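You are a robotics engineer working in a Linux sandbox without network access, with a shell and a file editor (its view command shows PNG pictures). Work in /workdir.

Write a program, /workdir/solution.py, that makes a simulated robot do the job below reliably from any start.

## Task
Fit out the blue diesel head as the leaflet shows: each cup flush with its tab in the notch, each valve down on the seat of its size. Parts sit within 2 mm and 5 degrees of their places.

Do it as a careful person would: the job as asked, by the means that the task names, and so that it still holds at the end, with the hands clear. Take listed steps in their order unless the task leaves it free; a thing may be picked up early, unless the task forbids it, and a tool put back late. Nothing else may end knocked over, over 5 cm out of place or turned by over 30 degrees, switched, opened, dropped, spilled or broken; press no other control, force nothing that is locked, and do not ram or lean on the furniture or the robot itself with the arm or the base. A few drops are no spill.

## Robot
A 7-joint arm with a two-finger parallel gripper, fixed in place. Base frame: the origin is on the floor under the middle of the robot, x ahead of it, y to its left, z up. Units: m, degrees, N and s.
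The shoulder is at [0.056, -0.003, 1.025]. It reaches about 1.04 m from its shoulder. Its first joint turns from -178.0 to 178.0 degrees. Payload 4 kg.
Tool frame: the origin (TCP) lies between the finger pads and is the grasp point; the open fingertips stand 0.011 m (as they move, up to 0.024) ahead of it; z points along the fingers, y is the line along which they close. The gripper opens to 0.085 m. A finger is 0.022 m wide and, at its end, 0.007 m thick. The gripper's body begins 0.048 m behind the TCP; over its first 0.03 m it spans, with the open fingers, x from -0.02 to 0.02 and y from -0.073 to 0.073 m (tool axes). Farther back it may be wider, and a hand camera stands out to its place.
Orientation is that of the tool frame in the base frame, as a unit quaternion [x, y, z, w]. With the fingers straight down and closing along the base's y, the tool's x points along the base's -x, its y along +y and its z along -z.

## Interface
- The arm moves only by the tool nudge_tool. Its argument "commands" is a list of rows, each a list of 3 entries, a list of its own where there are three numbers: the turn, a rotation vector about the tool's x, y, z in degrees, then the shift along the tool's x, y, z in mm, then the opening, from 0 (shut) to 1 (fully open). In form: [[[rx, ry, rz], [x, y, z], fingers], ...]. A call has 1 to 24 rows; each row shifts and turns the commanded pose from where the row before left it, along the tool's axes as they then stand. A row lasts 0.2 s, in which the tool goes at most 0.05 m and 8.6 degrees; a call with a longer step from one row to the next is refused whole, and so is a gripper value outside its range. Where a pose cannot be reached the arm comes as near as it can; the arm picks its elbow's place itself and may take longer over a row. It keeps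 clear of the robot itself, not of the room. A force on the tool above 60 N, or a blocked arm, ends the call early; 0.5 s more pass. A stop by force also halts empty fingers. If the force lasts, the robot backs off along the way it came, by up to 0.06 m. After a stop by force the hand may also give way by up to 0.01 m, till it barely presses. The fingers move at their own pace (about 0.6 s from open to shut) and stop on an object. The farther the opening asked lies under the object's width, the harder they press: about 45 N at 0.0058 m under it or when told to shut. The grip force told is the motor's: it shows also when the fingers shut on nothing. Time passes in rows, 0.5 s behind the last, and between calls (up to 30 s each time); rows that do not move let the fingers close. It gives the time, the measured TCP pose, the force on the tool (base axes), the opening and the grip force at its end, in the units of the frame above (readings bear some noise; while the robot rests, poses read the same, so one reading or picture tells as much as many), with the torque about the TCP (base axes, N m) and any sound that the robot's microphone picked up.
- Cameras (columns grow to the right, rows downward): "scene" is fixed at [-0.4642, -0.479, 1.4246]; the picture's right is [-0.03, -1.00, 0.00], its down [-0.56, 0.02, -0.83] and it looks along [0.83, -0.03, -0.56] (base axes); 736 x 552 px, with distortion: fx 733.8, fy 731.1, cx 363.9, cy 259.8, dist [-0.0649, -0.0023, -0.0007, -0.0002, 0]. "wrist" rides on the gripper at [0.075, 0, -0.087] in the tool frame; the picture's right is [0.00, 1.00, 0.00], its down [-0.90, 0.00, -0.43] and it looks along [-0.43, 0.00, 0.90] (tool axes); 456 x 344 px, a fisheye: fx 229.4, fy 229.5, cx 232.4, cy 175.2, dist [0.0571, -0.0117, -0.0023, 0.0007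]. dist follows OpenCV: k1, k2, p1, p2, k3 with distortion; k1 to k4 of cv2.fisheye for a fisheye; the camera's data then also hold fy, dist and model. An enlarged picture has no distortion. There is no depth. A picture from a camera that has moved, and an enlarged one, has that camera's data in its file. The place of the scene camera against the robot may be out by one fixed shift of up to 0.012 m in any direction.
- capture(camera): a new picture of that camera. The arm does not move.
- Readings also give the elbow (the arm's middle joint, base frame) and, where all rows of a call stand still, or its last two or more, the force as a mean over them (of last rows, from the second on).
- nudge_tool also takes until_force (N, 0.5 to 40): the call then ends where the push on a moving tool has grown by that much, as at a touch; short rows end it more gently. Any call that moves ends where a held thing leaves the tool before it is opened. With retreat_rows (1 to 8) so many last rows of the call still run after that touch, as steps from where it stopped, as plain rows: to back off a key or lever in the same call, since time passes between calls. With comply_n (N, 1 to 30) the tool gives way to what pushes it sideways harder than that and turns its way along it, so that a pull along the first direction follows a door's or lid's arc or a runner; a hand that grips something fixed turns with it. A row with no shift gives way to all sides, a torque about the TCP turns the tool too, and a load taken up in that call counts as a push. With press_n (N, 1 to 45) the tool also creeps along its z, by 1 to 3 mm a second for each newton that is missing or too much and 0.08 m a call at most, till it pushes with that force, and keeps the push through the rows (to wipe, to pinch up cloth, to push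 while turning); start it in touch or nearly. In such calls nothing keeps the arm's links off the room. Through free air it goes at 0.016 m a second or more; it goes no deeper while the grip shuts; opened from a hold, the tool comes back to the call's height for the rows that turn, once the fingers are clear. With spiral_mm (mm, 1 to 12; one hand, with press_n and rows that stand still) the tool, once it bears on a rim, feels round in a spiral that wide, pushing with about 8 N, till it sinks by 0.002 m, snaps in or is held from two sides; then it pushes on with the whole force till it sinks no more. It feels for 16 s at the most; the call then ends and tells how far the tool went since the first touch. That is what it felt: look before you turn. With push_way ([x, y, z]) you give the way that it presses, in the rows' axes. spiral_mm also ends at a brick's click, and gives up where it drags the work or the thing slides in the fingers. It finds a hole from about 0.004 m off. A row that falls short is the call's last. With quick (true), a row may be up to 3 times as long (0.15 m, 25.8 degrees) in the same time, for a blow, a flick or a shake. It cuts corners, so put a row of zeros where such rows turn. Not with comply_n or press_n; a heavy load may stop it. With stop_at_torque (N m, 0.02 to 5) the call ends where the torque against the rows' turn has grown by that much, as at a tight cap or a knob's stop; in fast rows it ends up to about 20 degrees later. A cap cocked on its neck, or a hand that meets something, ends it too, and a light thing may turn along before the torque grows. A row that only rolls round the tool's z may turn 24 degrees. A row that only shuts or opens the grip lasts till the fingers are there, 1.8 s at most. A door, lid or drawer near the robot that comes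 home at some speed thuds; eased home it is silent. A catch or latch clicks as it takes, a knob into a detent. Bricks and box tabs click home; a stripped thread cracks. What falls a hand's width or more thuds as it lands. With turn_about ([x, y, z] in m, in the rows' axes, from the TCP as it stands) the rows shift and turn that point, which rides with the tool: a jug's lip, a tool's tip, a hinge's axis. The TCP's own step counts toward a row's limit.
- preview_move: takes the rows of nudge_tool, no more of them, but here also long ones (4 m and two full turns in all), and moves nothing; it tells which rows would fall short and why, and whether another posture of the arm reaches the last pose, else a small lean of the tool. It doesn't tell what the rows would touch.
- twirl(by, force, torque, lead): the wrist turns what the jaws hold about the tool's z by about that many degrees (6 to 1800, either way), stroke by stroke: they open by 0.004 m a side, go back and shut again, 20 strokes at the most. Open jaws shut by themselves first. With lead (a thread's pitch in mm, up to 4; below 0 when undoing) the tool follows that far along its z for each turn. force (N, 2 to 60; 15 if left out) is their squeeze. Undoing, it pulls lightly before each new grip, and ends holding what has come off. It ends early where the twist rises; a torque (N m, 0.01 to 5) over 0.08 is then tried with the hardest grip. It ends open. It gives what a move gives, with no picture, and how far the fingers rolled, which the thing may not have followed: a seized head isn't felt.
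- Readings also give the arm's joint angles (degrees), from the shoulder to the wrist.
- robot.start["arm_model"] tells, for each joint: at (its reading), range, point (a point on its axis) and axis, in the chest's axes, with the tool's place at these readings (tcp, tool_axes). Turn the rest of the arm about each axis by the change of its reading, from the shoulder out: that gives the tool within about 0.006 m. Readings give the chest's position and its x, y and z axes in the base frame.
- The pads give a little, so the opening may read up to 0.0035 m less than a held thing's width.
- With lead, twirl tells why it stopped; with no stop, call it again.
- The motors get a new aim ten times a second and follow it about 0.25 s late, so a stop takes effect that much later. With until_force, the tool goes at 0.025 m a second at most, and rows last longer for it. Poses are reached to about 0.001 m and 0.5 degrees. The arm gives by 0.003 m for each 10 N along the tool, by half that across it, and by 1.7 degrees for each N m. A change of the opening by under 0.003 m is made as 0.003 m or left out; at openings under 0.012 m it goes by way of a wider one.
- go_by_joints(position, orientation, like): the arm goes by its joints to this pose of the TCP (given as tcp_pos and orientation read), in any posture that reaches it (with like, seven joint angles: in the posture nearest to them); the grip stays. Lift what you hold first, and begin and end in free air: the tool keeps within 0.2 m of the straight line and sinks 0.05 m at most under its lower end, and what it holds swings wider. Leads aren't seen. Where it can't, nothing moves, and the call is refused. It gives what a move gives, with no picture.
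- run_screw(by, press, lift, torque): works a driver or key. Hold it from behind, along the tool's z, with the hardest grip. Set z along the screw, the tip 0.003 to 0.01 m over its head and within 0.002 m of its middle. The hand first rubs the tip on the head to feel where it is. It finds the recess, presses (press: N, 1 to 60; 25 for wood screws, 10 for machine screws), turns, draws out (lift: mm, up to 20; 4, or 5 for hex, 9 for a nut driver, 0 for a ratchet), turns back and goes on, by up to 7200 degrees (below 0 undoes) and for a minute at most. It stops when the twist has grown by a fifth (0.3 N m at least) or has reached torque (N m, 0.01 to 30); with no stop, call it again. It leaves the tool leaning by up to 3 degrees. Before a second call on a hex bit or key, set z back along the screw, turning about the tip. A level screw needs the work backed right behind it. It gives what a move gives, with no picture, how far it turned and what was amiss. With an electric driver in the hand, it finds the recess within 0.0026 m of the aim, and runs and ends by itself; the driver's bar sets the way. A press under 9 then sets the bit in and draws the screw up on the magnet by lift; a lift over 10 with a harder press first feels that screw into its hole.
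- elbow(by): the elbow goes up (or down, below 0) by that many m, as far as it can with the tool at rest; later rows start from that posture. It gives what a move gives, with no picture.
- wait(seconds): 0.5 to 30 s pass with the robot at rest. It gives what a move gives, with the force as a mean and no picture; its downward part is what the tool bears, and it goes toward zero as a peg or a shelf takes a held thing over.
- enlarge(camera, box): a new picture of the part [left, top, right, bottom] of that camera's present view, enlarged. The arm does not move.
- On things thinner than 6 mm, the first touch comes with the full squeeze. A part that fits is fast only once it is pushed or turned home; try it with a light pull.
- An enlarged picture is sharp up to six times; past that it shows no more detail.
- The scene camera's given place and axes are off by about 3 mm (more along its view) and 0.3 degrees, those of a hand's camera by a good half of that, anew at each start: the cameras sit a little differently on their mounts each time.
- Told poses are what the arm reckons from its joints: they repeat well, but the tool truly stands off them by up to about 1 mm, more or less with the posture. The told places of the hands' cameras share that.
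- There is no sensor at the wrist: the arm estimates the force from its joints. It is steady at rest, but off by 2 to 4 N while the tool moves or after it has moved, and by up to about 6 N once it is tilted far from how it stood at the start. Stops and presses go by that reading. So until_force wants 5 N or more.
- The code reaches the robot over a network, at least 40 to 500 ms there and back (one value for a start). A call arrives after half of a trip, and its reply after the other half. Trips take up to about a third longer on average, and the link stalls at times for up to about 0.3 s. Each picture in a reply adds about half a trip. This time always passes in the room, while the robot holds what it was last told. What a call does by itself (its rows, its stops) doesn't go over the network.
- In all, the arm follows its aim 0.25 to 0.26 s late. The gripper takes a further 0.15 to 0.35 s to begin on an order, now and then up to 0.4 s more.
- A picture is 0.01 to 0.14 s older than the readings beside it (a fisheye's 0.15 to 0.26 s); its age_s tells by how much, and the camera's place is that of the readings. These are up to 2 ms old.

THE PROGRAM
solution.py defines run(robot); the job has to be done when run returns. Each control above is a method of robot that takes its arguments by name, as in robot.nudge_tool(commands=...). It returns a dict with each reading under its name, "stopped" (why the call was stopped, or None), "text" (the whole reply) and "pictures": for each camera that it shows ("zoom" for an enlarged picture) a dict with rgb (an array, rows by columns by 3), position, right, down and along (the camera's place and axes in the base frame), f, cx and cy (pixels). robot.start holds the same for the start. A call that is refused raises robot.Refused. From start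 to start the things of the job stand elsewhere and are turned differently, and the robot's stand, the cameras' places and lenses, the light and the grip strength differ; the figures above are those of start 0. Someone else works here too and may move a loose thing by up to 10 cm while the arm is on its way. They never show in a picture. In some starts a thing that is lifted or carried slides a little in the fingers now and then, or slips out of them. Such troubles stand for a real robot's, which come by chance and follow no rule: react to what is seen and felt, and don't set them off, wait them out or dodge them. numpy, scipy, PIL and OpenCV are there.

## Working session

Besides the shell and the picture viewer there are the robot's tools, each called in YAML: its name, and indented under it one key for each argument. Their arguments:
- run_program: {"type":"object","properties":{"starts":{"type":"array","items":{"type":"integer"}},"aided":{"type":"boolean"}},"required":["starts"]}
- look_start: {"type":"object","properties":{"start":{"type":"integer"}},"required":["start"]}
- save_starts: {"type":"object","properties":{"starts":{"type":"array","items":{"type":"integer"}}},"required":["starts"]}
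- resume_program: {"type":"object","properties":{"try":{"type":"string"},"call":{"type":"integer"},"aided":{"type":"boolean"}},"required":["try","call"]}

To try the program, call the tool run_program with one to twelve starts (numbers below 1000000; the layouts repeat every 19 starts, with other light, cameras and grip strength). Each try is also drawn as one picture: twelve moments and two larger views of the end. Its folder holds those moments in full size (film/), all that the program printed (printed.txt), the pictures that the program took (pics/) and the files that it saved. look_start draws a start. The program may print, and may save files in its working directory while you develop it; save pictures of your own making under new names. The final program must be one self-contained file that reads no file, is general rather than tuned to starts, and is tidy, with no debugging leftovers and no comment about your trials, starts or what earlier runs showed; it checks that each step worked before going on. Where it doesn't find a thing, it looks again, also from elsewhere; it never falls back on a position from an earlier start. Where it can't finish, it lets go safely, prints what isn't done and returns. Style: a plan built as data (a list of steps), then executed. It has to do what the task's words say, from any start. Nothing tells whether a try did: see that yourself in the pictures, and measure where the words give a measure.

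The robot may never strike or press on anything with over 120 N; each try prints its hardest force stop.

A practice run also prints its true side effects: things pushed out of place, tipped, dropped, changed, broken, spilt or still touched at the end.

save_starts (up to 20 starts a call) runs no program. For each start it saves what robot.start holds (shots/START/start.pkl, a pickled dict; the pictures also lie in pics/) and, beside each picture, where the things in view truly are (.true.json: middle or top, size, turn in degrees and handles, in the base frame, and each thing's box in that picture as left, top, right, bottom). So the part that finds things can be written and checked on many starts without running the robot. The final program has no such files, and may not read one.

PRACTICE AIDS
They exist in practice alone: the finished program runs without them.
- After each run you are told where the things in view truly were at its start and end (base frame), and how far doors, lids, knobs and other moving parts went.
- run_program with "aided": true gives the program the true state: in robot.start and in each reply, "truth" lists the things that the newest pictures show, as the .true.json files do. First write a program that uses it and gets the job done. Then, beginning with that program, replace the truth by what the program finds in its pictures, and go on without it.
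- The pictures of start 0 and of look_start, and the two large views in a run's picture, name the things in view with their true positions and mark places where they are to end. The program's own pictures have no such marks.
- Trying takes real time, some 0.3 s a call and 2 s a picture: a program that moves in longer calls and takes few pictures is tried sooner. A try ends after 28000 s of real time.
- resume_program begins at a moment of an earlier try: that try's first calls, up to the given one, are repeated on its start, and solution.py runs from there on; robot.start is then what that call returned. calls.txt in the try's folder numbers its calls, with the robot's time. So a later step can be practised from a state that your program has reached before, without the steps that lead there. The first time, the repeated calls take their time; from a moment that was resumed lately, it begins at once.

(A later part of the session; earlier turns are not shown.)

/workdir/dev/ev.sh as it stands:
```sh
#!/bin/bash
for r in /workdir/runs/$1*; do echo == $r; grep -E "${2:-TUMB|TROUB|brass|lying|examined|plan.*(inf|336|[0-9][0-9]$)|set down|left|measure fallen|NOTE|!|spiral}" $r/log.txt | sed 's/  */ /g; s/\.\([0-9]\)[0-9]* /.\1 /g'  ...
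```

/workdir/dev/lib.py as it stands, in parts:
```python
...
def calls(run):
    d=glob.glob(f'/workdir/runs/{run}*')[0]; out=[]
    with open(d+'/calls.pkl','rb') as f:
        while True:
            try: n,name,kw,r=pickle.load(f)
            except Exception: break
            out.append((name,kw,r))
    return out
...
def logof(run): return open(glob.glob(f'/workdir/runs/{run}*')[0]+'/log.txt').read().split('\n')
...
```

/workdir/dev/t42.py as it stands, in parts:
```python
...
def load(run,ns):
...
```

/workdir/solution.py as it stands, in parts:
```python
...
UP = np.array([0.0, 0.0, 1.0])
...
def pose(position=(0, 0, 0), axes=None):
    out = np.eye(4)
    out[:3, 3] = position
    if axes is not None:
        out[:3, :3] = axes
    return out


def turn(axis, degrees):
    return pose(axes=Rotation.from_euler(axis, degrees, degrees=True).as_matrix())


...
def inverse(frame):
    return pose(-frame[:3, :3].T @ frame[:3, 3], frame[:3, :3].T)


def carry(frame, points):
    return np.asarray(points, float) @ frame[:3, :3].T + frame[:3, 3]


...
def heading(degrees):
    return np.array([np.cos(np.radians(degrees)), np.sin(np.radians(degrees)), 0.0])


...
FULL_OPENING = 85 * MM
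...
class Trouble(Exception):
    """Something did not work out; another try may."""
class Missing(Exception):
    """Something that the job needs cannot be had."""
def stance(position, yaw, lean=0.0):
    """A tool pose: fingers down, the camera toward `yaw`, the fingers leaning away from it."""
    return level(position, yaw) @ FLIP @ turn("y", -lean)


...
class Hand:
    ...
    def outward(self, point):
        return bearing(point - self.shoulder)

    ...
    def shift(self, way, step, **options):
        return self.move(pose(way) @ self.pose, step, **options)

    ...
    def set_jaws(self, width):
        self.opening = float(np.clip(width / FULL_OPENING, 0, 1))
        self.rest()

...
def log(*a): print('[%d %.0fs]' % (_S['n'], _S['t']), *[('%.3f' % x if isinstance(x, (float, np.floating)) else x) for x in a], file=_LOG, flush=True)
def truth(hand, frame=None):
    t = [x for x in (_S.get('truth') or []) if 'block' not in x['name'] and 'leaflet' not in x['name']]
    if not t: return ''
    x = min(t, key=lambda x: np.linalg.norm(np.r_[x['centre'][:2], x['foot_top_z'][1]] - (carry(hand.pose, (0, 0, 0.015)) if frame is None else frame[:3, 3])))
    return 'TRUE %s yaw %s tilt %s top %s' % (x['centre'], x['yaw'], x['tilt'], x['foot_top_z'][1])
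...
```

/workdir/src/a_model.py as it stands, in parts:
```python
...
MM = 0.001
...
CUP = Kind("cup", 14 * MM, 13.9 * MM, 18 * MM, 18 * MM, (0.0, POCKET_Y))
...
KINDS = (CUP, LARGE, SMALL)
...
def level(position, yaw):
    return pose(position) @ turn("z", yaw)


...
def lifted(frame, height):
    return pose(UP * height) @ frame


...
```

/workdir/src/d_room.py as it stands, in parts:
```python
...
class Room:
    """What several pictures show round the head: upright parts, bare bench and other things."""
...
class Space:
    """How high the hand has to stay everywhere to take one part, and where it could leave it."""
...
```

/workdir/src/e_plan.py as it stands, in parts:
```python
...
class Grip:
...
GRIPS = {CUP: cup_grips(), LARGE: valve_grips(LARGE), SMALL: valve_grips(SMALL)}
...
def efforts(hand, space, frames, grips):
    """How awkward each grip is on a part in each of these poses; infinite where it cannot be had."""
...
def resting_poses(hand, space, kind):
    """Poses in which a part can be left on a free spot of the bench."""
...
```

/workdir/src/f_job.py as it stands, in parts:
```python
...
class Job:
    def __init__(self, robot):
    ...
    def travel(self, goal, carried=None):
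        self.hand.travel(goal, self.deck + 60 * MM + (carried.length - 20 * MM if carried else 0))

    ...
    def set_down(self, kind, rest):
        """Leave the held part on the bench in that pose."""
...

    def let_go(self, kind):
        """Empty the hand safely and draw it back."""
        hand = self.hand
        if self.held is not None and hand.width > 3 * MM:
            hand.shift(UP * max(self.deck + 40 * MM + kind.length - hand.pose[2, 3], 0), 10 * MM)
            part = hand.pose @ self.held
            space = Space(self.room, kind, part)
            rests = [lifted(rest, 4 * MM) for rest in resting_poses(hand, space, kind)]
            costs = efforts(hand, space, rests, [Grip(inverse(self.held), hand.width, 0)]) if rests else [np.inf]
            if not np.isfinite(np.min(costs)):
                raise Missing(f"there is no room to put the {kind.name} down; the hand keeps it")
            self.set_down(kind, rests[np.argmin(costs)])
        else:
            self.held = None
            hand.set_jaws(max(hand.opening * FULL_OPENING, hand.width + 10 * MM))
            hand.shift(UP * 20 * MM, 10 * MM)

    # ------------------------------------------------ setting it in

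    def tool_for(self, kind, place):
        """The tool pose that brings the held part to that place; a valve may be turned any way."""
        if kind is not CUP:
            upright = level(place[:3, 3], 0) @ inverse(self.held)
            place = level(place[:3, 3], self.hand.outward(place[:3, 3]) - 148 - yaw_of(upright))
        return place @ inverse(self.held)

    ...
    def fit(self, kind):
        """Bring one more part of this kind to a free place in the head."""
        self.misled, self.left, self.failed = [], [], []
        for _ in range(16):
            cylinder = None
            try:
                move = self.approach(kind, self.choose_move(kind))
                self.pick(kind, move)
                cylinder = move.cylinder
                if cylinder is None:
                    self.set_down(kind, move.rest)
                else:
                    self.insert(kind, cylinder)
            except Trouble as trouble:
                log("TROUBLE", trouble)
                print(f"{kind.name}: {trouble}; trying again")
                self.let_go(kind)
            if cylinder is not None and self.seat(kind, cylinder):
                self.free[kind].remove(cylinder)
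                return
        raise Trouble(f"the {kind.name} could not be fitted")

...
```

run_program:
  starts: [27,30]
  aided: true

```text
start 27: the program ran to its end; ended at 277 s after 147 calls; force stops 0; side effects: none; picture: runs/025_start27/film.png
truly, at the start (base frame, m): large intake valve middle [0.345, -0.441, 0.795], turned -128.0 degrees; small exhaust valve middle [0.379, -0.398, 0.795], turned -128.0 degrees; precombustion cup middle [0.236, -0.555, 0.749], turned -111.0 degrees; large intake valve middle [0.337, -0.364, 0.795], turned -128.0 degrees; small exhaust valve middle [0.311, -0.484, 0.795], turned -128.0 degrees; precombustion cup middle [0.15, -0.613, 0.749], turned -170.0 degrees; large intake valve middle [0.269, -0.45, 0.795], turned -128.0 degrees; small exhaust valve middle [0.303, -0.407, 0.795], turned -128.0 degrees; precombustion cup middle [0.068, -0.705, 0.749], turned -96.0 degrees
truly, at the end (base frame, m): large intake valve middle [0.345, -0.441, 0.795], turned -128.0 degrees; small exhaust valve middle [0.379, -0.398, 0.795], turned -128.0 degrees; precombustion cup middle [0.248, -0.658, 0.846], turned -135.0 degrees; large intake valve middle [0.337, -0.364, 0.795], turned -128.0 degrees; small exhaust valve middle [0.311, -0.484, 0.795], turned -128.0 degrees; precombustion cup middle [0.361, -0.545, 0.846], turned -134.0 degrees; large intake valve middle [0.269, -0.45, 0.795], turned -128.0 degrees; small exhaust valve middle [0.303, -0.407, 0.795], turned -128.0 degrees; precombustion cup middle [0.305, -0.602, 0.846], turned -135.0 degrees; leaflet middle [0.447, -0.763, 0.873], turned -136.0 degrees; valve block middle [0.324, -0.424, 0.76], turned -128.0 degrees; new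 gear middle [0.066, -0.903, 0.778], turned -135.0 degrees; gear block middle [0.043, -0.926, 0.755], turned -135.0 degrees; screw block middle [-0.014, -0.87, 0.747], turned -135.0 degrees; new gear middle [0.019, -0.95, 0.778], turned -135.0 degrees; stubby screwdriver middle [-0.074, -0.81, 0.756], turned -127.0 degrees
All cups and valves are fitted.

start 30: the program ran to its end; ended at 216 s after 133 calls; force stops 0; side effects: none; picture: runs/025_start30/film.png
truly, at the start (base frame, m): large intake valve middle [0.324, -0.453, 0.795], turned -144.0 degrees; small exhaust valve middle [0.368, -0.421, 0.795], turned -144.0 degrees; precombustion cup middle [0.218, -0.576, 0.749], turned -99.0 degrees; large intake valve middle [0.336, -0.377, 0.795], turned -144.0 degrees; small exhaust valve middle [0.28, -0.486, 0.795], turned -144.0 degrees; precombustion cup middle [0.143, -0.56, 0.749], turned -134.0 degrees; large intake valve middle [0.248, -0.442, 0.795], turned -144.0 degrees; small exhaust valve middle [0.292, -0.41, 0.795], turned -144.0 degrees; precombustion cup middle [0.109, -0.692, 0.749], turned -98.0 degrees; valve block middle [0.308, -0.432, 0.76], turned -144.0 degrees
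truly, at the end (base frame, m): large intake valve middle [0.324, -0.453, 0.795], turned -144.0 degrees; small exhaust valve middle [0.368, -0.421, 0.795], turned -144.0 degrees; precombustion cup middle [0.249, -0.658, 0.846], turned -135.0 degrees; large intake valve middle [0.336, -0.377, 0.795], turned -144.0 degrees; small exhaust valve middle [0.28, -0.486, 0.795], turned -144.0 degrees; precombustion cup middle [0.305, -0.602, 0.846], turned -136.0 degrees; large intake valve middle [0.248, -0.442, 0.795], turned -144.0 degrees; small exhaust valve middle [0.292, -0.41, 0.795], turned -144.0 degrees; precombustion cup middle [0.361, -0.545, 0.846], turned -134.0 degrees; leaflet middle [0.467, -0.743, 0.873], turned -135.0 degrees; valve block middle [0.308, -0.432, 0.76], turned -144.0 degrees; new gear middle [0.066, -0.903, 0.778], turned -135.0 degrees; gear block middle [0.043, -0.926, 0.755], turned -135.0 degrees; screw block middle [-0.014, -0.87, 0.747], turned -135.0 degrees; new gear middle [0.019, -0.95, 0.778], turned -135.0 degrees; stubby screwdriver middle [-0.074, -0.81, 0.756], turned -127.0 degrees
All cups and valves are fitted.
```

```bash
cd /workdir && dev/ev.sh 025 "check cup|rim held|\] turned|spiral|TROU|NOTE" 110
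```

```text
== /workdir/runs/025_start27
[41 78s] check cup 1 [-0.0 -0.0 3.49] 10.1 0.9 0.9 TRUE [0.305, -0.602, 0.849] yaw -125.0 tilt 3 top 0.859
[44 86s] rim held 0.0 [-1.9, 1.1, 7.7] 0.0 TRUE [0.305, -0.602, 0.849] yaw -125.0 tilt 3 top 0.8 154.234
[51 94s] check cup 1 [-0.0 0.0 0.13] 0.2 0.9 1.0 TRUE [0.305, -0.602, 0.846] yaw -135.0 tilt 0 top 0.855
[74 150s] spiral 7.6 [-0.3, -3.6, 5.5] [-0.0 0.8 -7.65] None
[81 157s] check cup 2 [-0.2 0.4 3.27] -16.8 0.9 0.9 TRUE [0.362, -0.545, 0.849] yaw -152.0 tilt 3 top 0.859
[86 167s] rim held 0.0 [-1.2, 1.7, 2.4] 0.9 TRUE [0.362, -0.545, 0.849] yaw -152.0 tilt 4 top 0.8 147.479
[93 176s] check cup 2 [-0.1 0.3 3.25] -9.1 0.9 0.9 TRUE [0.362, -0.545, 0.849] yaw -144.0 tilt 3 top 0.859
[100 188s] rim held 0.0 [-2.0, 0.6, 6.6] 0.0 TRUE [0.362, -0.545, 0.849] yaw -144.0 tilt 4 top 0.8 151.289
[107 196s] check cup 2 [-0.1 0.1 0.36] 1.3 0.9 1.0 TRUE [0.361, -0.545, 0.846] yaw -134.0 tilt 0 top 0.855
[128 248s] spiral 5.6 [0.6, 0.3, 4.8] [-0.9 0.7 -5.65] None
[135 256s] check cup 0 [-0.0 -0.2 3.57] 24.1 0.8 0.9 TRUE [0.248, -0.659, 0.849] yaw -111.0 tilt 4 top 0.859
[139 266s] rim held 0.0 [-0.1, 1.0, 6.2] -0.2 TRUE [0.248, -0.659, 0.849] yaw -112.0 tilt 4 top 0.8 154.930
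[146 274s] check cup 0 [-0.0 -0.1 0.78] 0.3 0.9 1.0 TRUE [0.248, -0.658, 0.846] yaw -135.0 tilt 0 top 0.855
== /workdir/runs/025_start30
[42 74s] check cup 1 [-0.0 0.0 3.16] -7.5 0.8 0.9 TRUE [0.305, -0.601, 0.849] yaw -142.0 tilt 4 top 0.859
[47 84s] rim held 0.0 [0.2, -1.3, 2.1] 0.0 TRUE [0.305, -0.601, 0.849] yaw -143.0 tilt 4 top 0.8 145.811
[54 91s] check cup 1 [ 0.0 -0.0 0.08] -1.9 0.9 1.0 TRUE [0.305, -0.602, 0.846] yaw -136.0 tilt 0 top 0.855
[81 135s] check cup 2 [-0.0 -0.0 3.05] 11.1 0.9 0.9 TRUE [0.361, -0.545, 0.849] yaw -124.0 tilt 3 top 0.859
[85 144s] rim held 0.0 [0.9, 1.4, 5.5] 0.1 TRUE [0.361, -0.545, 0.849] yaw -123.0 tilt 3 top 0.8 161.809
[92 152s] check cup 2 [ 0.1 -0.0 0.24] 0.8 0.9 1.0 TRUE [0.361, -0.545, 0.846] yaw -134.0 tilt 0 top 0.855
[120 196s] check cup 0 [-0.0 0.0 2.96] -23.8 0.9 0.9 TRUE [0.249, -0.658, 0.849] yaw -159.0 tilt 4 top 0.859
[125 205s] rim held 0.0 [-1.3, 0.0, 0.8] 0.2 TRUE [0.249, -0.658, 0.849] yaw -158.0 tilt 3 top 0.8 130.970
[132 213s] check cup 0 [-0.1 -0.0 0.44] -0.2 0.9 1.0 TRUE [0.249, -0.658, 0.846] yaw -135.0 tilt 0 top 0.855
```

```bash
cd /workdir/dev && cat > t58.py <<'E'
from t42 import *
g=Room.__init__.__globals__; g['log']=lambda *a:None
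for run in sys.argv[1:]:
    C=calls(run); L=logof(run)
    n0=int([l for l in L if 'upright cup' in l][0][1:].split()[0])
    C,hand,head,views=load(run,[n0-4,n0-2,n0])
    room=Room(head,views,KINDS)
    for kind in KINDS:
        G=[x for x in GRIPS[kind] if x.final]; G=G if kind is not CUP else G[::37]
        out=[]
        part=head@level((0,0,0.12),0); space=Space(room,kind,part)
        rests=[lifted(r,4*MM) for r in resting_poses(hand,space,kind)]
        for gr in G:
            o=[]
            for slide in (0,8,18):
                c=efforts(hand,space,rests,[Grip(lifted(gr.tool,slide*MM),gr.width,0)]); o.append('%.0f'%np.min(c))
            out.append('/'.join(o))
        print(run,kind.name,len(rests),out)
E
python3 t58.py 021_start27 022_start42 022_start69
```

```text
021_start27 cup 420 ['5/5/4', '4/3/2', '2/2/2', '1/1/1', '0/0/0', '1/1/1', '2/2/2']
021_start27 large valve 24 ['21/76/20', '17/17/17', '21/21/20', '17/17/17', '16/16/16', '16/16/16']
021_start27 small valve 24 ['inf/inf/inf', 'inf/inf/inf', 'inf/inf/inf', '37/17/72', '17/17/17', '16/11/16']
022_start42 cup 420 ['5/5/5', '4/4/4', '3/3/3', '1/1/1', '0/0/0', '1/1/1', '2/2/2']
022_start42 large valve 60 ['13/13/13', '12/12/12', '13/13/13', '12/12/12', '11/11/12', '11/11/11']
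022_start42 small valve 60 ['inf/inf/inf', 'inf/inf/inf', 'inf/inf/inf', '12/12/12', '12/12/12', '11/11/11']
022_start69 cup 420 ['4/4/4', '3/3/2', '2/2/2', '1/1/1', '0/0/0', '1/1/1', '2/2/2']
022_start69 large valve 60 ['13/13/13', '12/12/12', '13/13/13', '12/12/12', '12/12/12', '11/11/11']
022_start69 small valve 60 ['inf/inf/inf', 'inf/inf/inf', 'inf/inf/inf', '12/12/12', '12/12/12', '11/11/11']
```

```bash
cd /workdir && python3 - <<'E'
p='/workdir/src/f_job.py'; s=open(p).read()
a=s.index('    def let_go(self'); b=s.index('    # ------------------------------------------------ setting it in')
s=s[:a]+'''    def put_aside(self, kind):
        """Leave the held part on a free spot, as flat as the grip allows."""
        hand = self.hand
        hand.shift(UP * max(self.deck + 40 * MM + kind.length - hand.pose[2, 3], 0), 10 * MM)
        space = Space(self.room, kind, hand.pose @ self.held)
        grip = Grip(inverse(self.held), hand.width, 0)
        for slope in (0, 8, 25):
            rests = [lifted(rest @ turn("y", slope), 4 * MM + kind.length * heading(slope)[1])
                     for rest in resting_poses(hand, space, kind)]
            costs = efforts(hand, space, rests, [grip]) if rests else np.inf
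            if np.isfinite(np.min(costs)):
                self.set_down(kind, rests[np.argmin(costs)])
                return

    def let_go(self, kind):
        """Empty the hand safely and draw it back."""
        hand = self.hand
        for _ in range(4):
            if self.held is None or hand.width < 3 * MM:
                self.held = None
                hand.set_jaws(max(hand.opening * FULL_OPENING, hand.width + 10 * MM))
                hand.shift(UP * 20 * MM, 10 * MM)
                return
            with suppress(Trouble):
                self.put_aside(kind)
        raise Missing(f"there is no room to put the {kind.name} down, so the hand keeps it")

'''+s[b:]
s=s.replace('''            except Trouble as trouble:
                log("TROUBLE", trouble)''','''            except (Trouble, self.robot.Refused) as trouble:
                log("TROUBLE", trouble)''')
open(p,'w').write(s)
E
cat > dev/exp_misc.py <<'E'

_sight = Job.sight_head
def sight(self):
    g = _sight(self); next(g); yield from g
Job.sight_head = sight
_line = Job.line_up; _once = set()
def line_up(self, kind, cylinder):
    place = _line(self, kind, cylinder)
    rng = np.random.default_rng(int(self.robot.start["pictures"]["scene"]["f"] * 1000))
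    if kind is CUP and len(self.free[CUP]) == 2 and "deck" not in _once:
        _once.add("deck")
        at = carry(self.head, (rng.uniform(-0.1, 0.1), rng.uniform(-0.02, 0.03), 0.06))
        self.travel(stance(at, self.hand.outward(at) - 140, rng.uniform(0, 35)), kind)
        self.hand.set_jaws(0.05); self.hand.rest(5); self.hand.shift(UP * 0.03, 0.02); self.hand.set_jaws(0)
        log("TUMBLED", truth(self.hand))
        raise Trouble("practice: let fall on the deck")
    if kind not in _once:
        _once.add(kind)
        raise Trouble("practice: put aside")
    return place
Job.line_up = line_up
E
cat src/[a-z]_*.py dev/exp_misc.py > solution.py
```

```text
(no output)
```

run_program:
  starts: [6,7,8,9]
  aided: true

```text
start 6: the program ran to its end; ended at 780 s after 431 calls; force stops 0; side effects: none; picture: runs/026_start6/film.png
truly, at the start (base frame, m): large intake valve middle [0.335, -0.427, 0.795], turned -137.0 degrees; small exhaust valve middle [0.375, -0.389, 0.795], turned -137.0 degrees; precombustion cup middle [0.207, -0.533, 0.749], turned -117.0 degrees; large intake valve middle [0.339, -0.35, 0.795], turned -137.0 degrees; small exhaust valve middle [0.295, -0.464, 0.795], turned -137.0 degrees; precombustion cup middle [0.151, -0.605, 0.749], turned -139.0 degrees; large intake valve middle [0.258, -0.424, 0.795], turned -137.0 degrees; small exhaust valve middle [0.298, -0.387, 0.795], turned -137.0 degrees; precombustion cup middle [0.106, -0.675, 0.749], turned -70.0 degrees; valve block middle [0.317, -0.407, 0.76], turned -137.0 degrees
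truly, at the end (base frame, m): large intake valve middle [0.347, -0.618, 0.806], turned -149.0 degrees; small exhaust valve middle [0.375, -0.389, 0.795], turned -137.0 degrees; precombustion cup middle [0.248, -0.658, 0.846], turned -135.0 degrees; large intake valve middle [0.404, -0.561, 0.806], turned 165.0 degrees; small exhaust valve middle [0.263, -0.702, 0.806], turned 178.0 degrees; precombustion cup middle [0.305, -0.602, 0.846], turned -133.0 degrees; large intake valve middle [0.291, -0.674, 0.806], turned 0.0 degrees; small exhaust valve middle [0.319, -0.645, 0.806], turned -157.0 degrees; precombustion cup middle [0.362, -0.545, 0.846], turned -136.0 degrees; leaflet middle [0.416, -0.781, 0.873], turned -137.0 degrees; valve block middle [0.317, -0.407, 0.76], turned -137.0 degrees; new gear middle [0.066, -0.903, 0.778], turned -135.0 degrees
cup: practice: put aside; trying again
cup: practice: let fall on the deck; trying again
large valve: practice: put aside; trying again
small valve: practice: put aside; trying again
Stopped at 'fit small valve 3': no small valve was found that the hand can take.
Not done: fit small valve 3; check all nine places.

start 7: the program ran to its end; ended at 851 s after 514 calls; force stops 0; side effects: none; picture: runs/026_start7/film.png
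truly, at the start (base frame, m): large intake valve middle [0.331, -0.45, 0.795], turned -130.0 degrees; small exhaust valve middle [0.367, -0.408, 0.795], turned -130.0 degrees; precombustion cup middle [0.175, -0.501, 0.749], turned -101.0 degrees; large intake valve middle [0.325, -0.373, 0.795], turned -130.0 degrees; small exhaust valve middle [0.296, -0.492, 0.795], turned -130.0 degrees; precombustion cup middle [0.13, -0.728, 0.749], turned -180.0 degrees; large intake valve middle [0.255, -0.457, 0.795], turned -130.0 degrees; small exhaust valve middle [0.29, -0.415, 0.795], turned -130.0 degrees; precombustion cup middle [0.151, -0.639, 0.749], turned -108.0 degrees; valve block middle [0.311, -0.433, 0.76], turned -130.0 degrees
truly, at the end (base frame, m): large intake valve middle [0.347, -0.618, 0.806], turned -176.0 degrees; small exhaust valve middle [0.319, -0.645, 0.806], turned -150.0 degrees; precombustion cup middle [0.305, -0.602, 0.846], turned -134.0 degrees; large intake valve middle [0.29, -0.674, 0.806], turned 171.0 degrees; small exhaust valve middle [0.263, -0.702, 0.806], turned -154.0 degrees; precombustion cup middle [0.248, -0.659, 0.846], turned -136.0 degrees; large intake valve middle [0.403, -0.561, 0.806], turned -129.0 degrees; small exhaust valve middle [0.376, -0.589, 0.806], turned -117.0 degrees; precombustion cup middle [0.362, -0.545, 0.846], turned -137.0 degrees; leaflet middle [0.465, -0.744, 0.873], turned -133.0 degrees; valve block middle [0.31, -0.432, 0.76], turned -130.0 degrees
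cup: practice: put aside; trying again
cup: practice: let fall on the deck; trying again
cup: it did not come up with the fingers; trying again
large valve: practice: put aside; trying again
small valve: practice: put aside; trying again
All cups and valves are fitted.

start 8: the program ran to its end; ended at 884 s after 550 calls; force stops 0; side effects: none; picture: runs/026_start8/film.png
truly, at the start (base frame, m): large intake valve middle [0.345, -0.441, 0.795], turned -128.0 degrees; small exhaust valve middle [0.379, -0.398, 0.795], turned -128.0 degrees; precombustion cup middle [0.236, -0.555, 0.749], turned -111.0 degrees; large intake valve middle [0.337, -0.364, 0.795], turned -128.0 degrees; small exhaust valve middle [0.311, -0.484, 0.795], turned -128.0 degrees; precombustion cup middle [0.15, -0.613, 0.749], turned -170.0 degrees; large intake valve middle [0.269, -0.45, 0.795], turned -128.0 degrees; small exhaust valve middle [0.303, -0.407, 0.795], turned -128.0 degrees; precombustion cup middle [0.068, -0.705, 0.749], turned -96.0 degrees; valve block middle [0.324, -0.424, 0.76], turned -128.0 degrees
truly, at the end (base frame, m): large intake valve middle [0.347, -0.618, 0.806], turned -165.0 degrees; small exhaust valve middle [0.319, -0.645, 0.806], turned -179.0 degrees; precombustion cup middle [0.248, -0.658, 0.846], turned -132.0 degrees; large intake valve middle [0.404, -0.561, 0.806], turned -159.0 degrees; small exhaust valve middle [0.263, -0.702, 0.806], turned -144.0 degrees; precombustion cup middle [0.305, -0.602, 0.846], turned -135.0 degrees; large intake valve middle [0.29, -0.674, 0.806], turned -146.0 degrees; small exhaust valve middle [0.376, -0.589, 0.806], turned -136.0 degrees; precombustion cup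 middle [0.361, -0.545, 0.846], turned -135.0 degrees; leaflet middle [0.447, -0.763, 0.873], turned -136.0 degrees; valve block middle [0.324, -0.424, 0.76], turned -128.0 degrees
cup: practice: put aside; trying again
cup: practice: let fall on the deck; trying again
large valve: practice: put aside; trying again
small valve: practice: put aside; trying again
All cups and valves are fitted.

start 9: the program ran to its end; ended at 966 s after 554 calls; force stops 0; side effects: none; picture: runs/026_start9/film.png
truly, at the start (base frame, m): large intake valve middle [0.318, -0.448, 0.795], turned -134.0 degrees; small exhaust valve middle [0.356, -0.409, 0.795], turned -134.0 degrees; precombustion cup middle [0.184, -0.517, 0.749], turned -77.0 degrees; large intake valve middle [0.318, -0.371, 0.795], turned -134.0 degrees; small exhaust valve middle [0.28, -0.488, 0.795], turned -134.0 degrees; precombustion cup middle [0.224, -0.557, 0.749], turned -136.0 degrees; large intake valve middle [0.241, -0.45, 0.795], turned -134.0 degrees; small exhaust valve middle [0.279, -0.411, 0.795], turned -134.0 degrees; precombustion cup middle [0.106, -0.696, 0.749], turned -93.0 degrees; valve block middle [0.299, -0.429, 0.76], turned -134.0 degrees
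truly, at the end (base frame, m): large intake valve middle [0.29, -0.674, 0.806], turned -178.0 degrees; small exhaust valve middle [0.319, -0.645, 0.806], turned -154.0 degrees; precombustion cup middle [0.248, -0.658, 0.846], turned -133.0 degrees; large intake valve middle [0.403, -0.561, 0.806], turned 115.0 degrees; small exhaust valve middle [0.263, -0.702, 0.806], turned -147.0 degrees; precombustion cup middle [0.361, -0.545, 0.846], turned -137.0 degrees; large intake valve middle [0.347, -0.618, 0.806], turned 10.0 degrees; small exhaust valve middle [0.376, -0.589, 0.806], turned -136.0 degrees; precombustion cup middle [0.305, -0.602, 0.846], turned -133.0 degrees; leaflet middle [0.476, -0.73, 0.873], turned -138.0 degrees; valve block middle [0.299, -0.429, 0.76], turned -134.0 degrees
cup: practice: put aside; trying again
cup: practice: let fall on the deck; trying again
large valve: practice: put aside; trying again
small valve: practice: put aside; trying again
All cups and valves are fitted.
```

```bash
cd /workdir && dev/ev.sh 026 "rough head|TUMB|TROUB|examined|plan.*(inf|[1-9][0-9]+$)|set down|NOTE|!" 190
```

```text
== /workdir/runs/026_start6
[2 7s] rough head [ 324.7 -620.5 855. ] yaw 44.0 tilt 0.0 0.692
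[34 65s] TROUBLE practice: put aside
[37 76s] set down [ 232.4 -489.5 758.34] yaw -150.1 tilt 0.2 for [ 232.8 -489.8 761.89] yaw -150.0 tilt 0.0 [0.4, 0.6, 4.0] 0.0 TRUE [0.23, -0.491, 0.749] yaw -61.0 tilt 0 top 0.758
[98 178s] TUMBLED TRUE [0.378, -0.604, 0.864] yaw -136.0 tilt 0 top 0.873
[98 178s] TROUBLE practice: let fall on the deck
[118 200s] examined cup [ 380.7 -606.1 872.74] yaw 135.0 tilt 0.2 middle [ 380.7 -606.1 863.74] x [-0.7 0.7 0. ] 0.8 TRUE [0.378, -0.604, 0.864] yaw -136.0 tilt 0 top 0.873
[185 301s] TROUBLE practice: put aside
[190 320s] set down [ 19.3 -691.2 757.23] yaw -30.1 tilt 81.4 for [ 18.3 -690.5 761.81] yaw -30.0 tilt 81.5 [0.4, 3.5, 2.3] 0.0 TRUE [0.061, -0.716, 0.752] yaw 44.0 tilt 81 top 0.783
[278 482s] examined large valve [ 19.9 -693.3 755.87] yaw -29.0 tilt 81.1 middle [ 62.1 -717.1 748.36] x [ 0.1 -0.0 0.99] 0.6 TRUE [0.061, -0.716, 0.751] yaw 39.0 tilt 81 top 0.781
[326 573s] TROUBLE practice: put aside
[331 591s] set down [ 53.5 -724.2 765.37] yaw -29.5 tilt 75.9 for [ 53.1 -722.9 771.5 ] yaw -30.0 tilt 75.8 [-0.9, 2.4, 1.9] 0.0 TRUE [0.095, -0.749, 0.755] yaw 51.0 tilt 76 top 0.786
[387 683s] examined small valve [ 56.0 -720.7 754.3 ] yaw -33.9 tilt 83.4 middle [ 96.9 -747.0 748.68] x [ 0.1 -0.0 0.99] 0.8 TRUE [0.096, -0.747, 0.749] yaw 56.0 tilt 84 top 0.77
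== /workdir/runs/026_start7
[2 7s] rough head [ 324.1 -622.8 855. ] yaw 44.0 tilt 0.0 0.797
[34 64s] TROUBLE practice: put aside
[37 74s] set down [ 195.9 -566.8 758.13] yaw 149.7 tilt 0.1 for [ 197.4 -566.1 761.92] yaw 150.0 tilt 0.0 [0.2, 0.9, 4.6] 0.0 TRUE [0.194, -0.566, 0.749] yaw -120.0 tilt 0 top 0.758
[92 157s] TUMBLED TRUE [0.375, -0.589, 0.861] yaw -20.0 tilt 33 top 0.878
[92 157s] TROUBLE practice: let fall on the deck
[112 181s] examined cup [ 375.6 -591.5 870.73] yaw -113.1 tilt 33.4 middle [ 376.9 -586.7 863.21] x [-0.3 -0.7 -0.55] 0.9 TRUE [0.375, -0.589, 0.861] yaw -20.0 tilt 33 top 0.878
[112 181s] plan [ 375.6 -591.5 870.73] yaw -113.1 tilt 33.4 cost 89.8 3.3 grip 63 lean 1.5 swing -43.3 420
[118 198s] NOTE nudge_tool ['stopped in row 5: the held thing left the tool; the commanded pose is now the measured one']
[118 198s] TROUBLE it did not come up with the fingers
[135 221s] examined cup [ 369.1 -591.0 869.32] yaw -100.5 tilt 47.3 middle [ 375.2 -588.5 863.23] x [-0.1 -0.8 -0.51] 0.9 TRUE [0.374, -0.591, 0.861] yaw -33.0 tilt 47 top 0.883
[135 221s] plan [ 369.1 -591.0 869.32] yaw -100.5 tilt 47.3 cost 96.9 7.7 grip 237 lean 14.0 swing -82.2 420
[144 247s] set down [ 47.2 -687.2 757.79] yaw -120.0 tilt 0.1 for [ 47.4 -686.1 757.92] yaw -120.0 tilt 0.0 [0.1, -1.1, 1.2] 0.0 TRUE [0.046, -0.689, 0.749] yaw -30.0 tilt 0 top 0.758
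[234 384s] TROUBLE practice: put aside
[239 403s] set down [ 140.6 -542.5 758.24] yaw 0.7 tilt 81.7 for [ 138.9 -541.1 761.84] yaw 0.0 tilt 81.5 [-1.1, 1.5, 6.7] 0.0 TRUE [0.19, -0.542, 0.753] yaw 89.0 tilt 81 top 0.781
[324 549s] examined large valve [ 141.2 -540.6 755.53] yaw -1.8 tilt 79.6 middle [ 189.4 -541.0 746.72] x [ 0.1 -0.0 0.98] 0.5 TRUE [0.189, -0.541, 0.75] yaw 88.0 tilt 82 top 0.779
[373 633s] TROUBLE practice: put aside
[376 646s] NOTE nudge_tool ['stopped in row 24: the held thing left the tool; the commanded pose is now the measured one']
[458 780s] examined small valve [ 68.3 -723.5 753.56] yaw -32.0 tilt 83.8 middle [ 109.1 -750.0 748.28] x [ 0.0 -0.0 0.99] 0.8 TRUE [0.109, -0.751, 0.749] yaw 57.0 tilt 84 top 0.768
== /workdir/runs/026_start8
[2 8s] rough head [ 321.7 -626.2 855. ] yaw 44.0 tilt 0.0 0.742
[34 63s] TROUBLE practice: put aside
[37 73s] set down [ 168.5 -553.5 757.46] yaw 120.1 tilt 0.2 for [ 169.8 -553.1 761.94] yaw 120.0 tilt 0.0 [-0.3, 0.1, 2.7] 0.0 TRUE [0.168, -0.551, 0.749] yaw -151.0 tilt 1 top 0.758
[93 159s] TUMBLED TRUE [0.376, -0.588, 0.861] yaw -120.0 tilt 20 top 0.876
[93 159s] TROUBLE practice: let fall on the deck
[144 243s] examined cup [ 242.2 -470.2 754.48] yaw -35.8 tilt 90.7 middle [ 247.6 -463.0 754.6 ] x [ 0.4 -0.3 -0.81] 0.3 TRUE [0.269, -0.45, 0.795] yaw -128.0 tilt 0 top 0.844
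[153 257s] examined cup [ -57.0 -783.8 759.48] yaw 114.9 tilt 89.5 middle [ -48.9 -780.1 759.41] x [-0.3 0.7 -0.5 ] 0.4 TRUE [-0.074, -0.81, 0.756] yaw -127.0 tilt 0 top 0.773
[162 270s] examined cup [ 317.0 -511.4 765.25] yaw 143.4 tilt 90.9 middle [ 310. -505.9 765.39] x [-0.0 0.0 -1. ] 0.4 TRUE [0.311, -0.484, 0.795] yaw -128.0 tilt 0 top 0.844
[171 286s] examined cup [ -72.0 -816.3 746.79] yaw -178.0 tilt 115.0 middle [ -69.4 -808.6 750.6 ] x [-0.7 -0.0 0.61] 0.4 TRUE [-0.074, -0.81, 0.756] yaw -127.0 tilt 0 top 0.773
[190 319s] examined cup [ 374.5 -588.9 872.6 ] yaw 149.9 tilt 5.3 middle [ 375.3 -588.6 863.64] x [-0.8 0.5 -0.06] 0.8 TRUE [0.376, -0.588, 0.861] yaw -120.0 tilt 20 top 0.876
[201 329s] examined cup [ 374.5 -588.6 871.86] yaw 149.9 tilt 7.9 middle [ 375.7 -588.5 862.95] x [-0.8 0.5 -0.11] 0.8 TRUE [0.376, -0.588, 0.861] yaw -120.0 tilt 20 top 0.876
[255 404s] TROUBLE practice: put aside
[260 422s] set down [ 21.0 -694.1 759.3 ] yaw -28.9 tilt 81.8 for [ 20.3 -693.9 761.87] yaw -30.0 tilt 81.5 [-0.9, 0.4, 2.4] 0.0 TRUE [0.062, -0.719, 0.753] yaw 51.0 tilt 82 top 0.784
[356 576s] examined large valve [ 19.5 -696.2 757.38] yaw -31.0 tilt 81.5 middle [ 61.4 -720.5 750.15] x [ 0.1 -0.0 0.99] 0.6 TRUE [0.062, -0.719, 0.75] yaw 52.0 tilt 82 top 0.782
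[403 654s] TROUBLE practice: put aside
[408 673s] set down [ 49.7 -723.5 766.78] yaw -30.3 tilt 75.7 for [ 50.1 -723.8 771.55] yaw -30.0 tilt 75.8 [1.5, 2.8, -1.2] 0.0 TRUE [0.09, -0.748, 0.755] yaw 55.0 tilt 76 top 0.784
[493 812s] examined small valve [ 48.5 -726.4 753.78] yaw -31.9 tilt 83.8 middle [ 90.7 -750.7 748.49] x [ 0.0 -0.0 0.99] 0.8 TRUE [0.091, -0.75, 0.748] yaw 59.0 tilt 84 top 0.771
== /workdir/runs/026_start9
[2 7s] rough head [ 320.4 -619.2 855. ] yaw 44.0 tilt 0.0 0.763
[36 70s] TROUBLE practice: put aside
[39 80s] set down [ 134.6 -591.0 757.8 ] yaw 149.7 tilt 0.1 for [ 135.1 -591.1 761.47] yaw 150.0 tilt 0.0 [0.4, 1.2, 2.5] 0.0 TRUE [0.135, -0.591, 0.749] yaw -120.0 tilt 0 top 0.758
[102 182s] TUMBLED TRUE [0.374, -0.586, 0.862] yaw -132.0 tilt 46 top 0.883
[102 182s] TROUBLE practice: let fall on the deck
[146 243s] examined cup [ 270.6 -782.6 744.44] yaw 31.0 tilt 120.4 middle [ 276.2 -787.9 749. ] x [ 0.7 0.4 -0.42] 0.4 TRUE [0.305, -0.602, 0.846] yaw -133.0 tilt 0 top 0.855
[155 258s] examined cup [ -43.8 -771.4 756.67] yaw -61.5 tilt 86.8 middle [ -51.8 -775.5 756.17] x [ 0.4 -0.7 -0.46] 0.4 TRUE [-0.074, -0.81, 0.756] yaw -127.0 tilt 0 top 0.773
[164 272s] examined cup [ 287.2 -508.6 767.87] yaw -130.5 tilt 87.7 middle [ 280.8 -502.3 767.52] x [-0.3 -0.3 -0.87] 0.4 TRUE [0.28, -0.488, 0.795] yaw -134.0 tilt 0 top 0.844
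[173 288s] examined cup [ -73.8 -813.7 745.98] yaw -167.9 tilt 115.7 middle [ -71.2 -806.0 749.89] x [-0.6 -0.1 0.73] 0.4 TRUE [-0.074, -0.81, 0.756] yaw -127.0 tilt 0 top 0.773
[192 323s] examined cup [ 372.4 -579.5 868.62] yaw 159.8 tilt 46.1 middle [ 373.7 -585.9 862.39] x [-0.8 0.3 -0.48] 0.9 TRUE [0.374, -0.586, 0.862] yaw -132.0 tilt 46 top 0.883
[192 323s] plan [ 372.4 -579.5 868.62] yaw 159.8 tilt 46.1 cost 103.9 10.1 grip 313 lean 8.5 swing -12.2 420
[204 358s] set down [ 52.7 -676.5 758.47] yaw -0.1 tilt 0.3 for [ 52.6 -676.1 757.47] yaw 0.0 tilt 0.0 [-2.0, 3.3, -1.9] 0.0 TRUE [0.055, -0.677, 0.749] yaw 90.0 tilt 0 top 0.758
[267 469s] TROUBLE practice: put aside
[272 489s] set down [ 134. -544.6 759.75] yaw 0.2 tilt 81.8 for [ 134.1 -543.6 761.39] yaw 0.0 tilt 81.5 [-4.3, 1.5, -0.5] 0.0 TRUE [0.183, -0.544, 0.753] yaw -82.0 tilt 82 top 0.785
[362 648s] examined large valve [ 132.1 -543.6 755.15] yaw 2.0 tilt 80.7 middle [ 180.5 -543.4 747.28] x [0.1 0.0 0.99] 0.5 TRUE [0.182, -0.544, 0.75] yaw -82.0 tilt 82 top 0.782
[407 728s] TROUBLE practice: put aside
[412 746s] set down [ 48.2 -723.8 766.78] yaw -28.6 tilt 75.9 for [ 47.9 -721.8 771.08] yaw -30.0 tilt 75.8 [-1.3, 2.8, -0.6] 0.0 TRUE [0.09, -0.747, 0.755] yaw 53.0 tilt 77 top 0.785
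[500 894s] examined small valve [ 48.1 -720.6 753.25] yaw -27.9 tilt 83.9 middle [ 90.2 -745.1 748.08] x [ 0.0 -0.0 0.99] 0.7 TRUE [0.092, -0.746, 0.748] yaw 58.0 tilt 84 top 0.771
```

```bash
cd /workdir && grep -E "upright small|lying" runs/026_start6/log.txt | sed 's/  */ /g; s/\.\([0-9]\)[0-9]* /.\1 /g' | cut -c1-100 | tail -22; tail -22 runs/026_start6/calls.txt | tr '\n' ';'
```

```text
[143 235s] upright small valve [ 295.7 -464.3 843.89] yaw 0.0 tilt 0.0 0.854
[143 235s] upright small valve [ 376.2 -389.9 843.89] yaw 0.0 tilt 0.0 0.639
[143 235s] upright small valve [ 255.2 -425.1 843.89] yaw 0.0 tilt 0.0 0.622
[171 279s] upright small valve [ 299.1 -387.9 843.89] yaw 0.0 tilt 0.0 0.909
[171 279s] upright small valve [ 295.6 -464.7 843.89] yaw 0.0 tilt 0.0 0.855
[205 346s] upright small valve [ 298.6 -387.6 843.89] yaw 0.0 tilt 0.0 0.890
[205 346s] upright small valve [ 296.3 -464.5 843.89] yaw 0.0 tilt 0.0 0.855
[205 346s] lying [(0.73, '[ 17.3 -703.2 757.81] yaw -20.0 tilt 81.58'), (0.77, '[ 16.4 -696.8 757.81
[236 409s] upright small valve [ 298.8 -387.5 843.89] yaw 0.0 tilt 0.0 0.873
[236 409s] upright small valve [ 295.8 -465.3 843.89] yaw 0.0 tilt 0.0 0.855
[236 409s] lying [(0.72, '[ 17.3 -703.2 757.81] yaw -20.0 tilt 81.58'), (0.77, '[ 16.4 -696.8 757.81
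[269 467s] upright small valve [ 298.8 -387.6 843.89] yaw 0.0 tilt 0.0 0.881
[269 467s] upright small valve [ 296.3 -465.0 843.89] yaw 0.0 tilt 0.0 0.826
[269 467s] lying [(0.74, '[ 17.3 -703.2 757.81] yaw -20.0 tilt 81.58'), (0.77, '[ 18.9 -699.3 757.81
[312 545s] upright small valve [ 298.9 -387.4 843.89] yaw 0.0 tilt 0.0 0.881
[312 545s] upright small valve [ 296.2 -464.8 843.89] yaw 0.0 tilt 0.0 0.814
[312 545s] lying []
[346 616s] upright small valve [ 295.5 -465.2 843.89] yaw 0.0 tilt 0.0 0.817
[346 616s] lying [(0.81, '[ 56.2 -731.7 753.86] yaw -25.0 tilt 83.88'), (0.88, '[ 55.6 -725.4 753.86
[378 669s] lying [(0.81, '[ 56.2 -731.7 753.86] yaw -25.0 tilt 83.88'), (0.88, '[ 55.6 -725.4 753.86
[420 744s] lying []
[430 765s] lying []
410 731.0 s nudge_tool;411 732.8 s nudge_tool;412 735.9 s nudge_tool;413 736.1 s enlarge;414 736.3 s enlarge;415 738.8 s nudge_tool;416 739.0 s capture;417 741.1 s nudge_tool;418 741.2 s capture;419 743.7 s nudge_tool;420 743.8 s capture;421 754.9 s nudge_tool;422 755.1 s capture;423 757.6 s nudge_tool;424 757.8 s capture;425 760.1 s nudge_tool;426 760.3 s capture;427 762.7 s nudge_tool;428 762.9 s capture;429 765.4 s nudge_tool;430 765.5 s capture;431 779.7 s nudge_tool;
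```

```bash
cd /workdir; ls; ls src dev; wc -l src/*; cat dev/build.sh
```

```text
__pycache__
bak
dev
pics
runs
shots
solution.py
src
start0
dev:
base.py
build.sh
cam.py
e1.py
e2.py
e3.py
e4.py
e5.py
ev.sh
exp1.py
exp2.py
exp3.py
exp_drop.py
exp_misc.py
exp_twist.py
lib.py
mkstate.py
mont.py
moves.py
pics.py
pk.py
pm.py
rep.py
show.py
slips.py
stat.py
state.py
t1.py
t2.py
t20.py
t21.py
t22.py
t23.py
t24.py
t25.py
t26.py
t27.py
t28.py
t29.py
t3.py
t30.py
t31.py
t4.py
t40.py
t41.py
t42.py
t43.py
t44.py
t45.py
t46.py
t47.py
t48.py
t49.py
t5.py
t50.py
t51.py
t52.py
t53.py
t54.py
t55.py
t56.py
t57.py
t58.py
t6.py

src:
a_model.py
b_view.py
c_head.py
d_parts.py
d_room.py
e_hand.py
e_plan.py
f_job.py
z_dev.py
  126 src/a_model.py
  260 src/b_view.py
   29 src/c_head.py
  185 src/d_parts.py
  150 src/d_room.py
  213 src/e_hand.py
  142 src/e_plan.py
  506 src/f_job.py
   30 src/z_dev.py
 1641 total
#!/bin/bash
cd /workdir
if [ "$1" = final ]; then python3 dev/final.py; else cat src/[a-z]_*.py > solution.py; fi
python3 -m py_compile solution.py && wc -l solution.py
```

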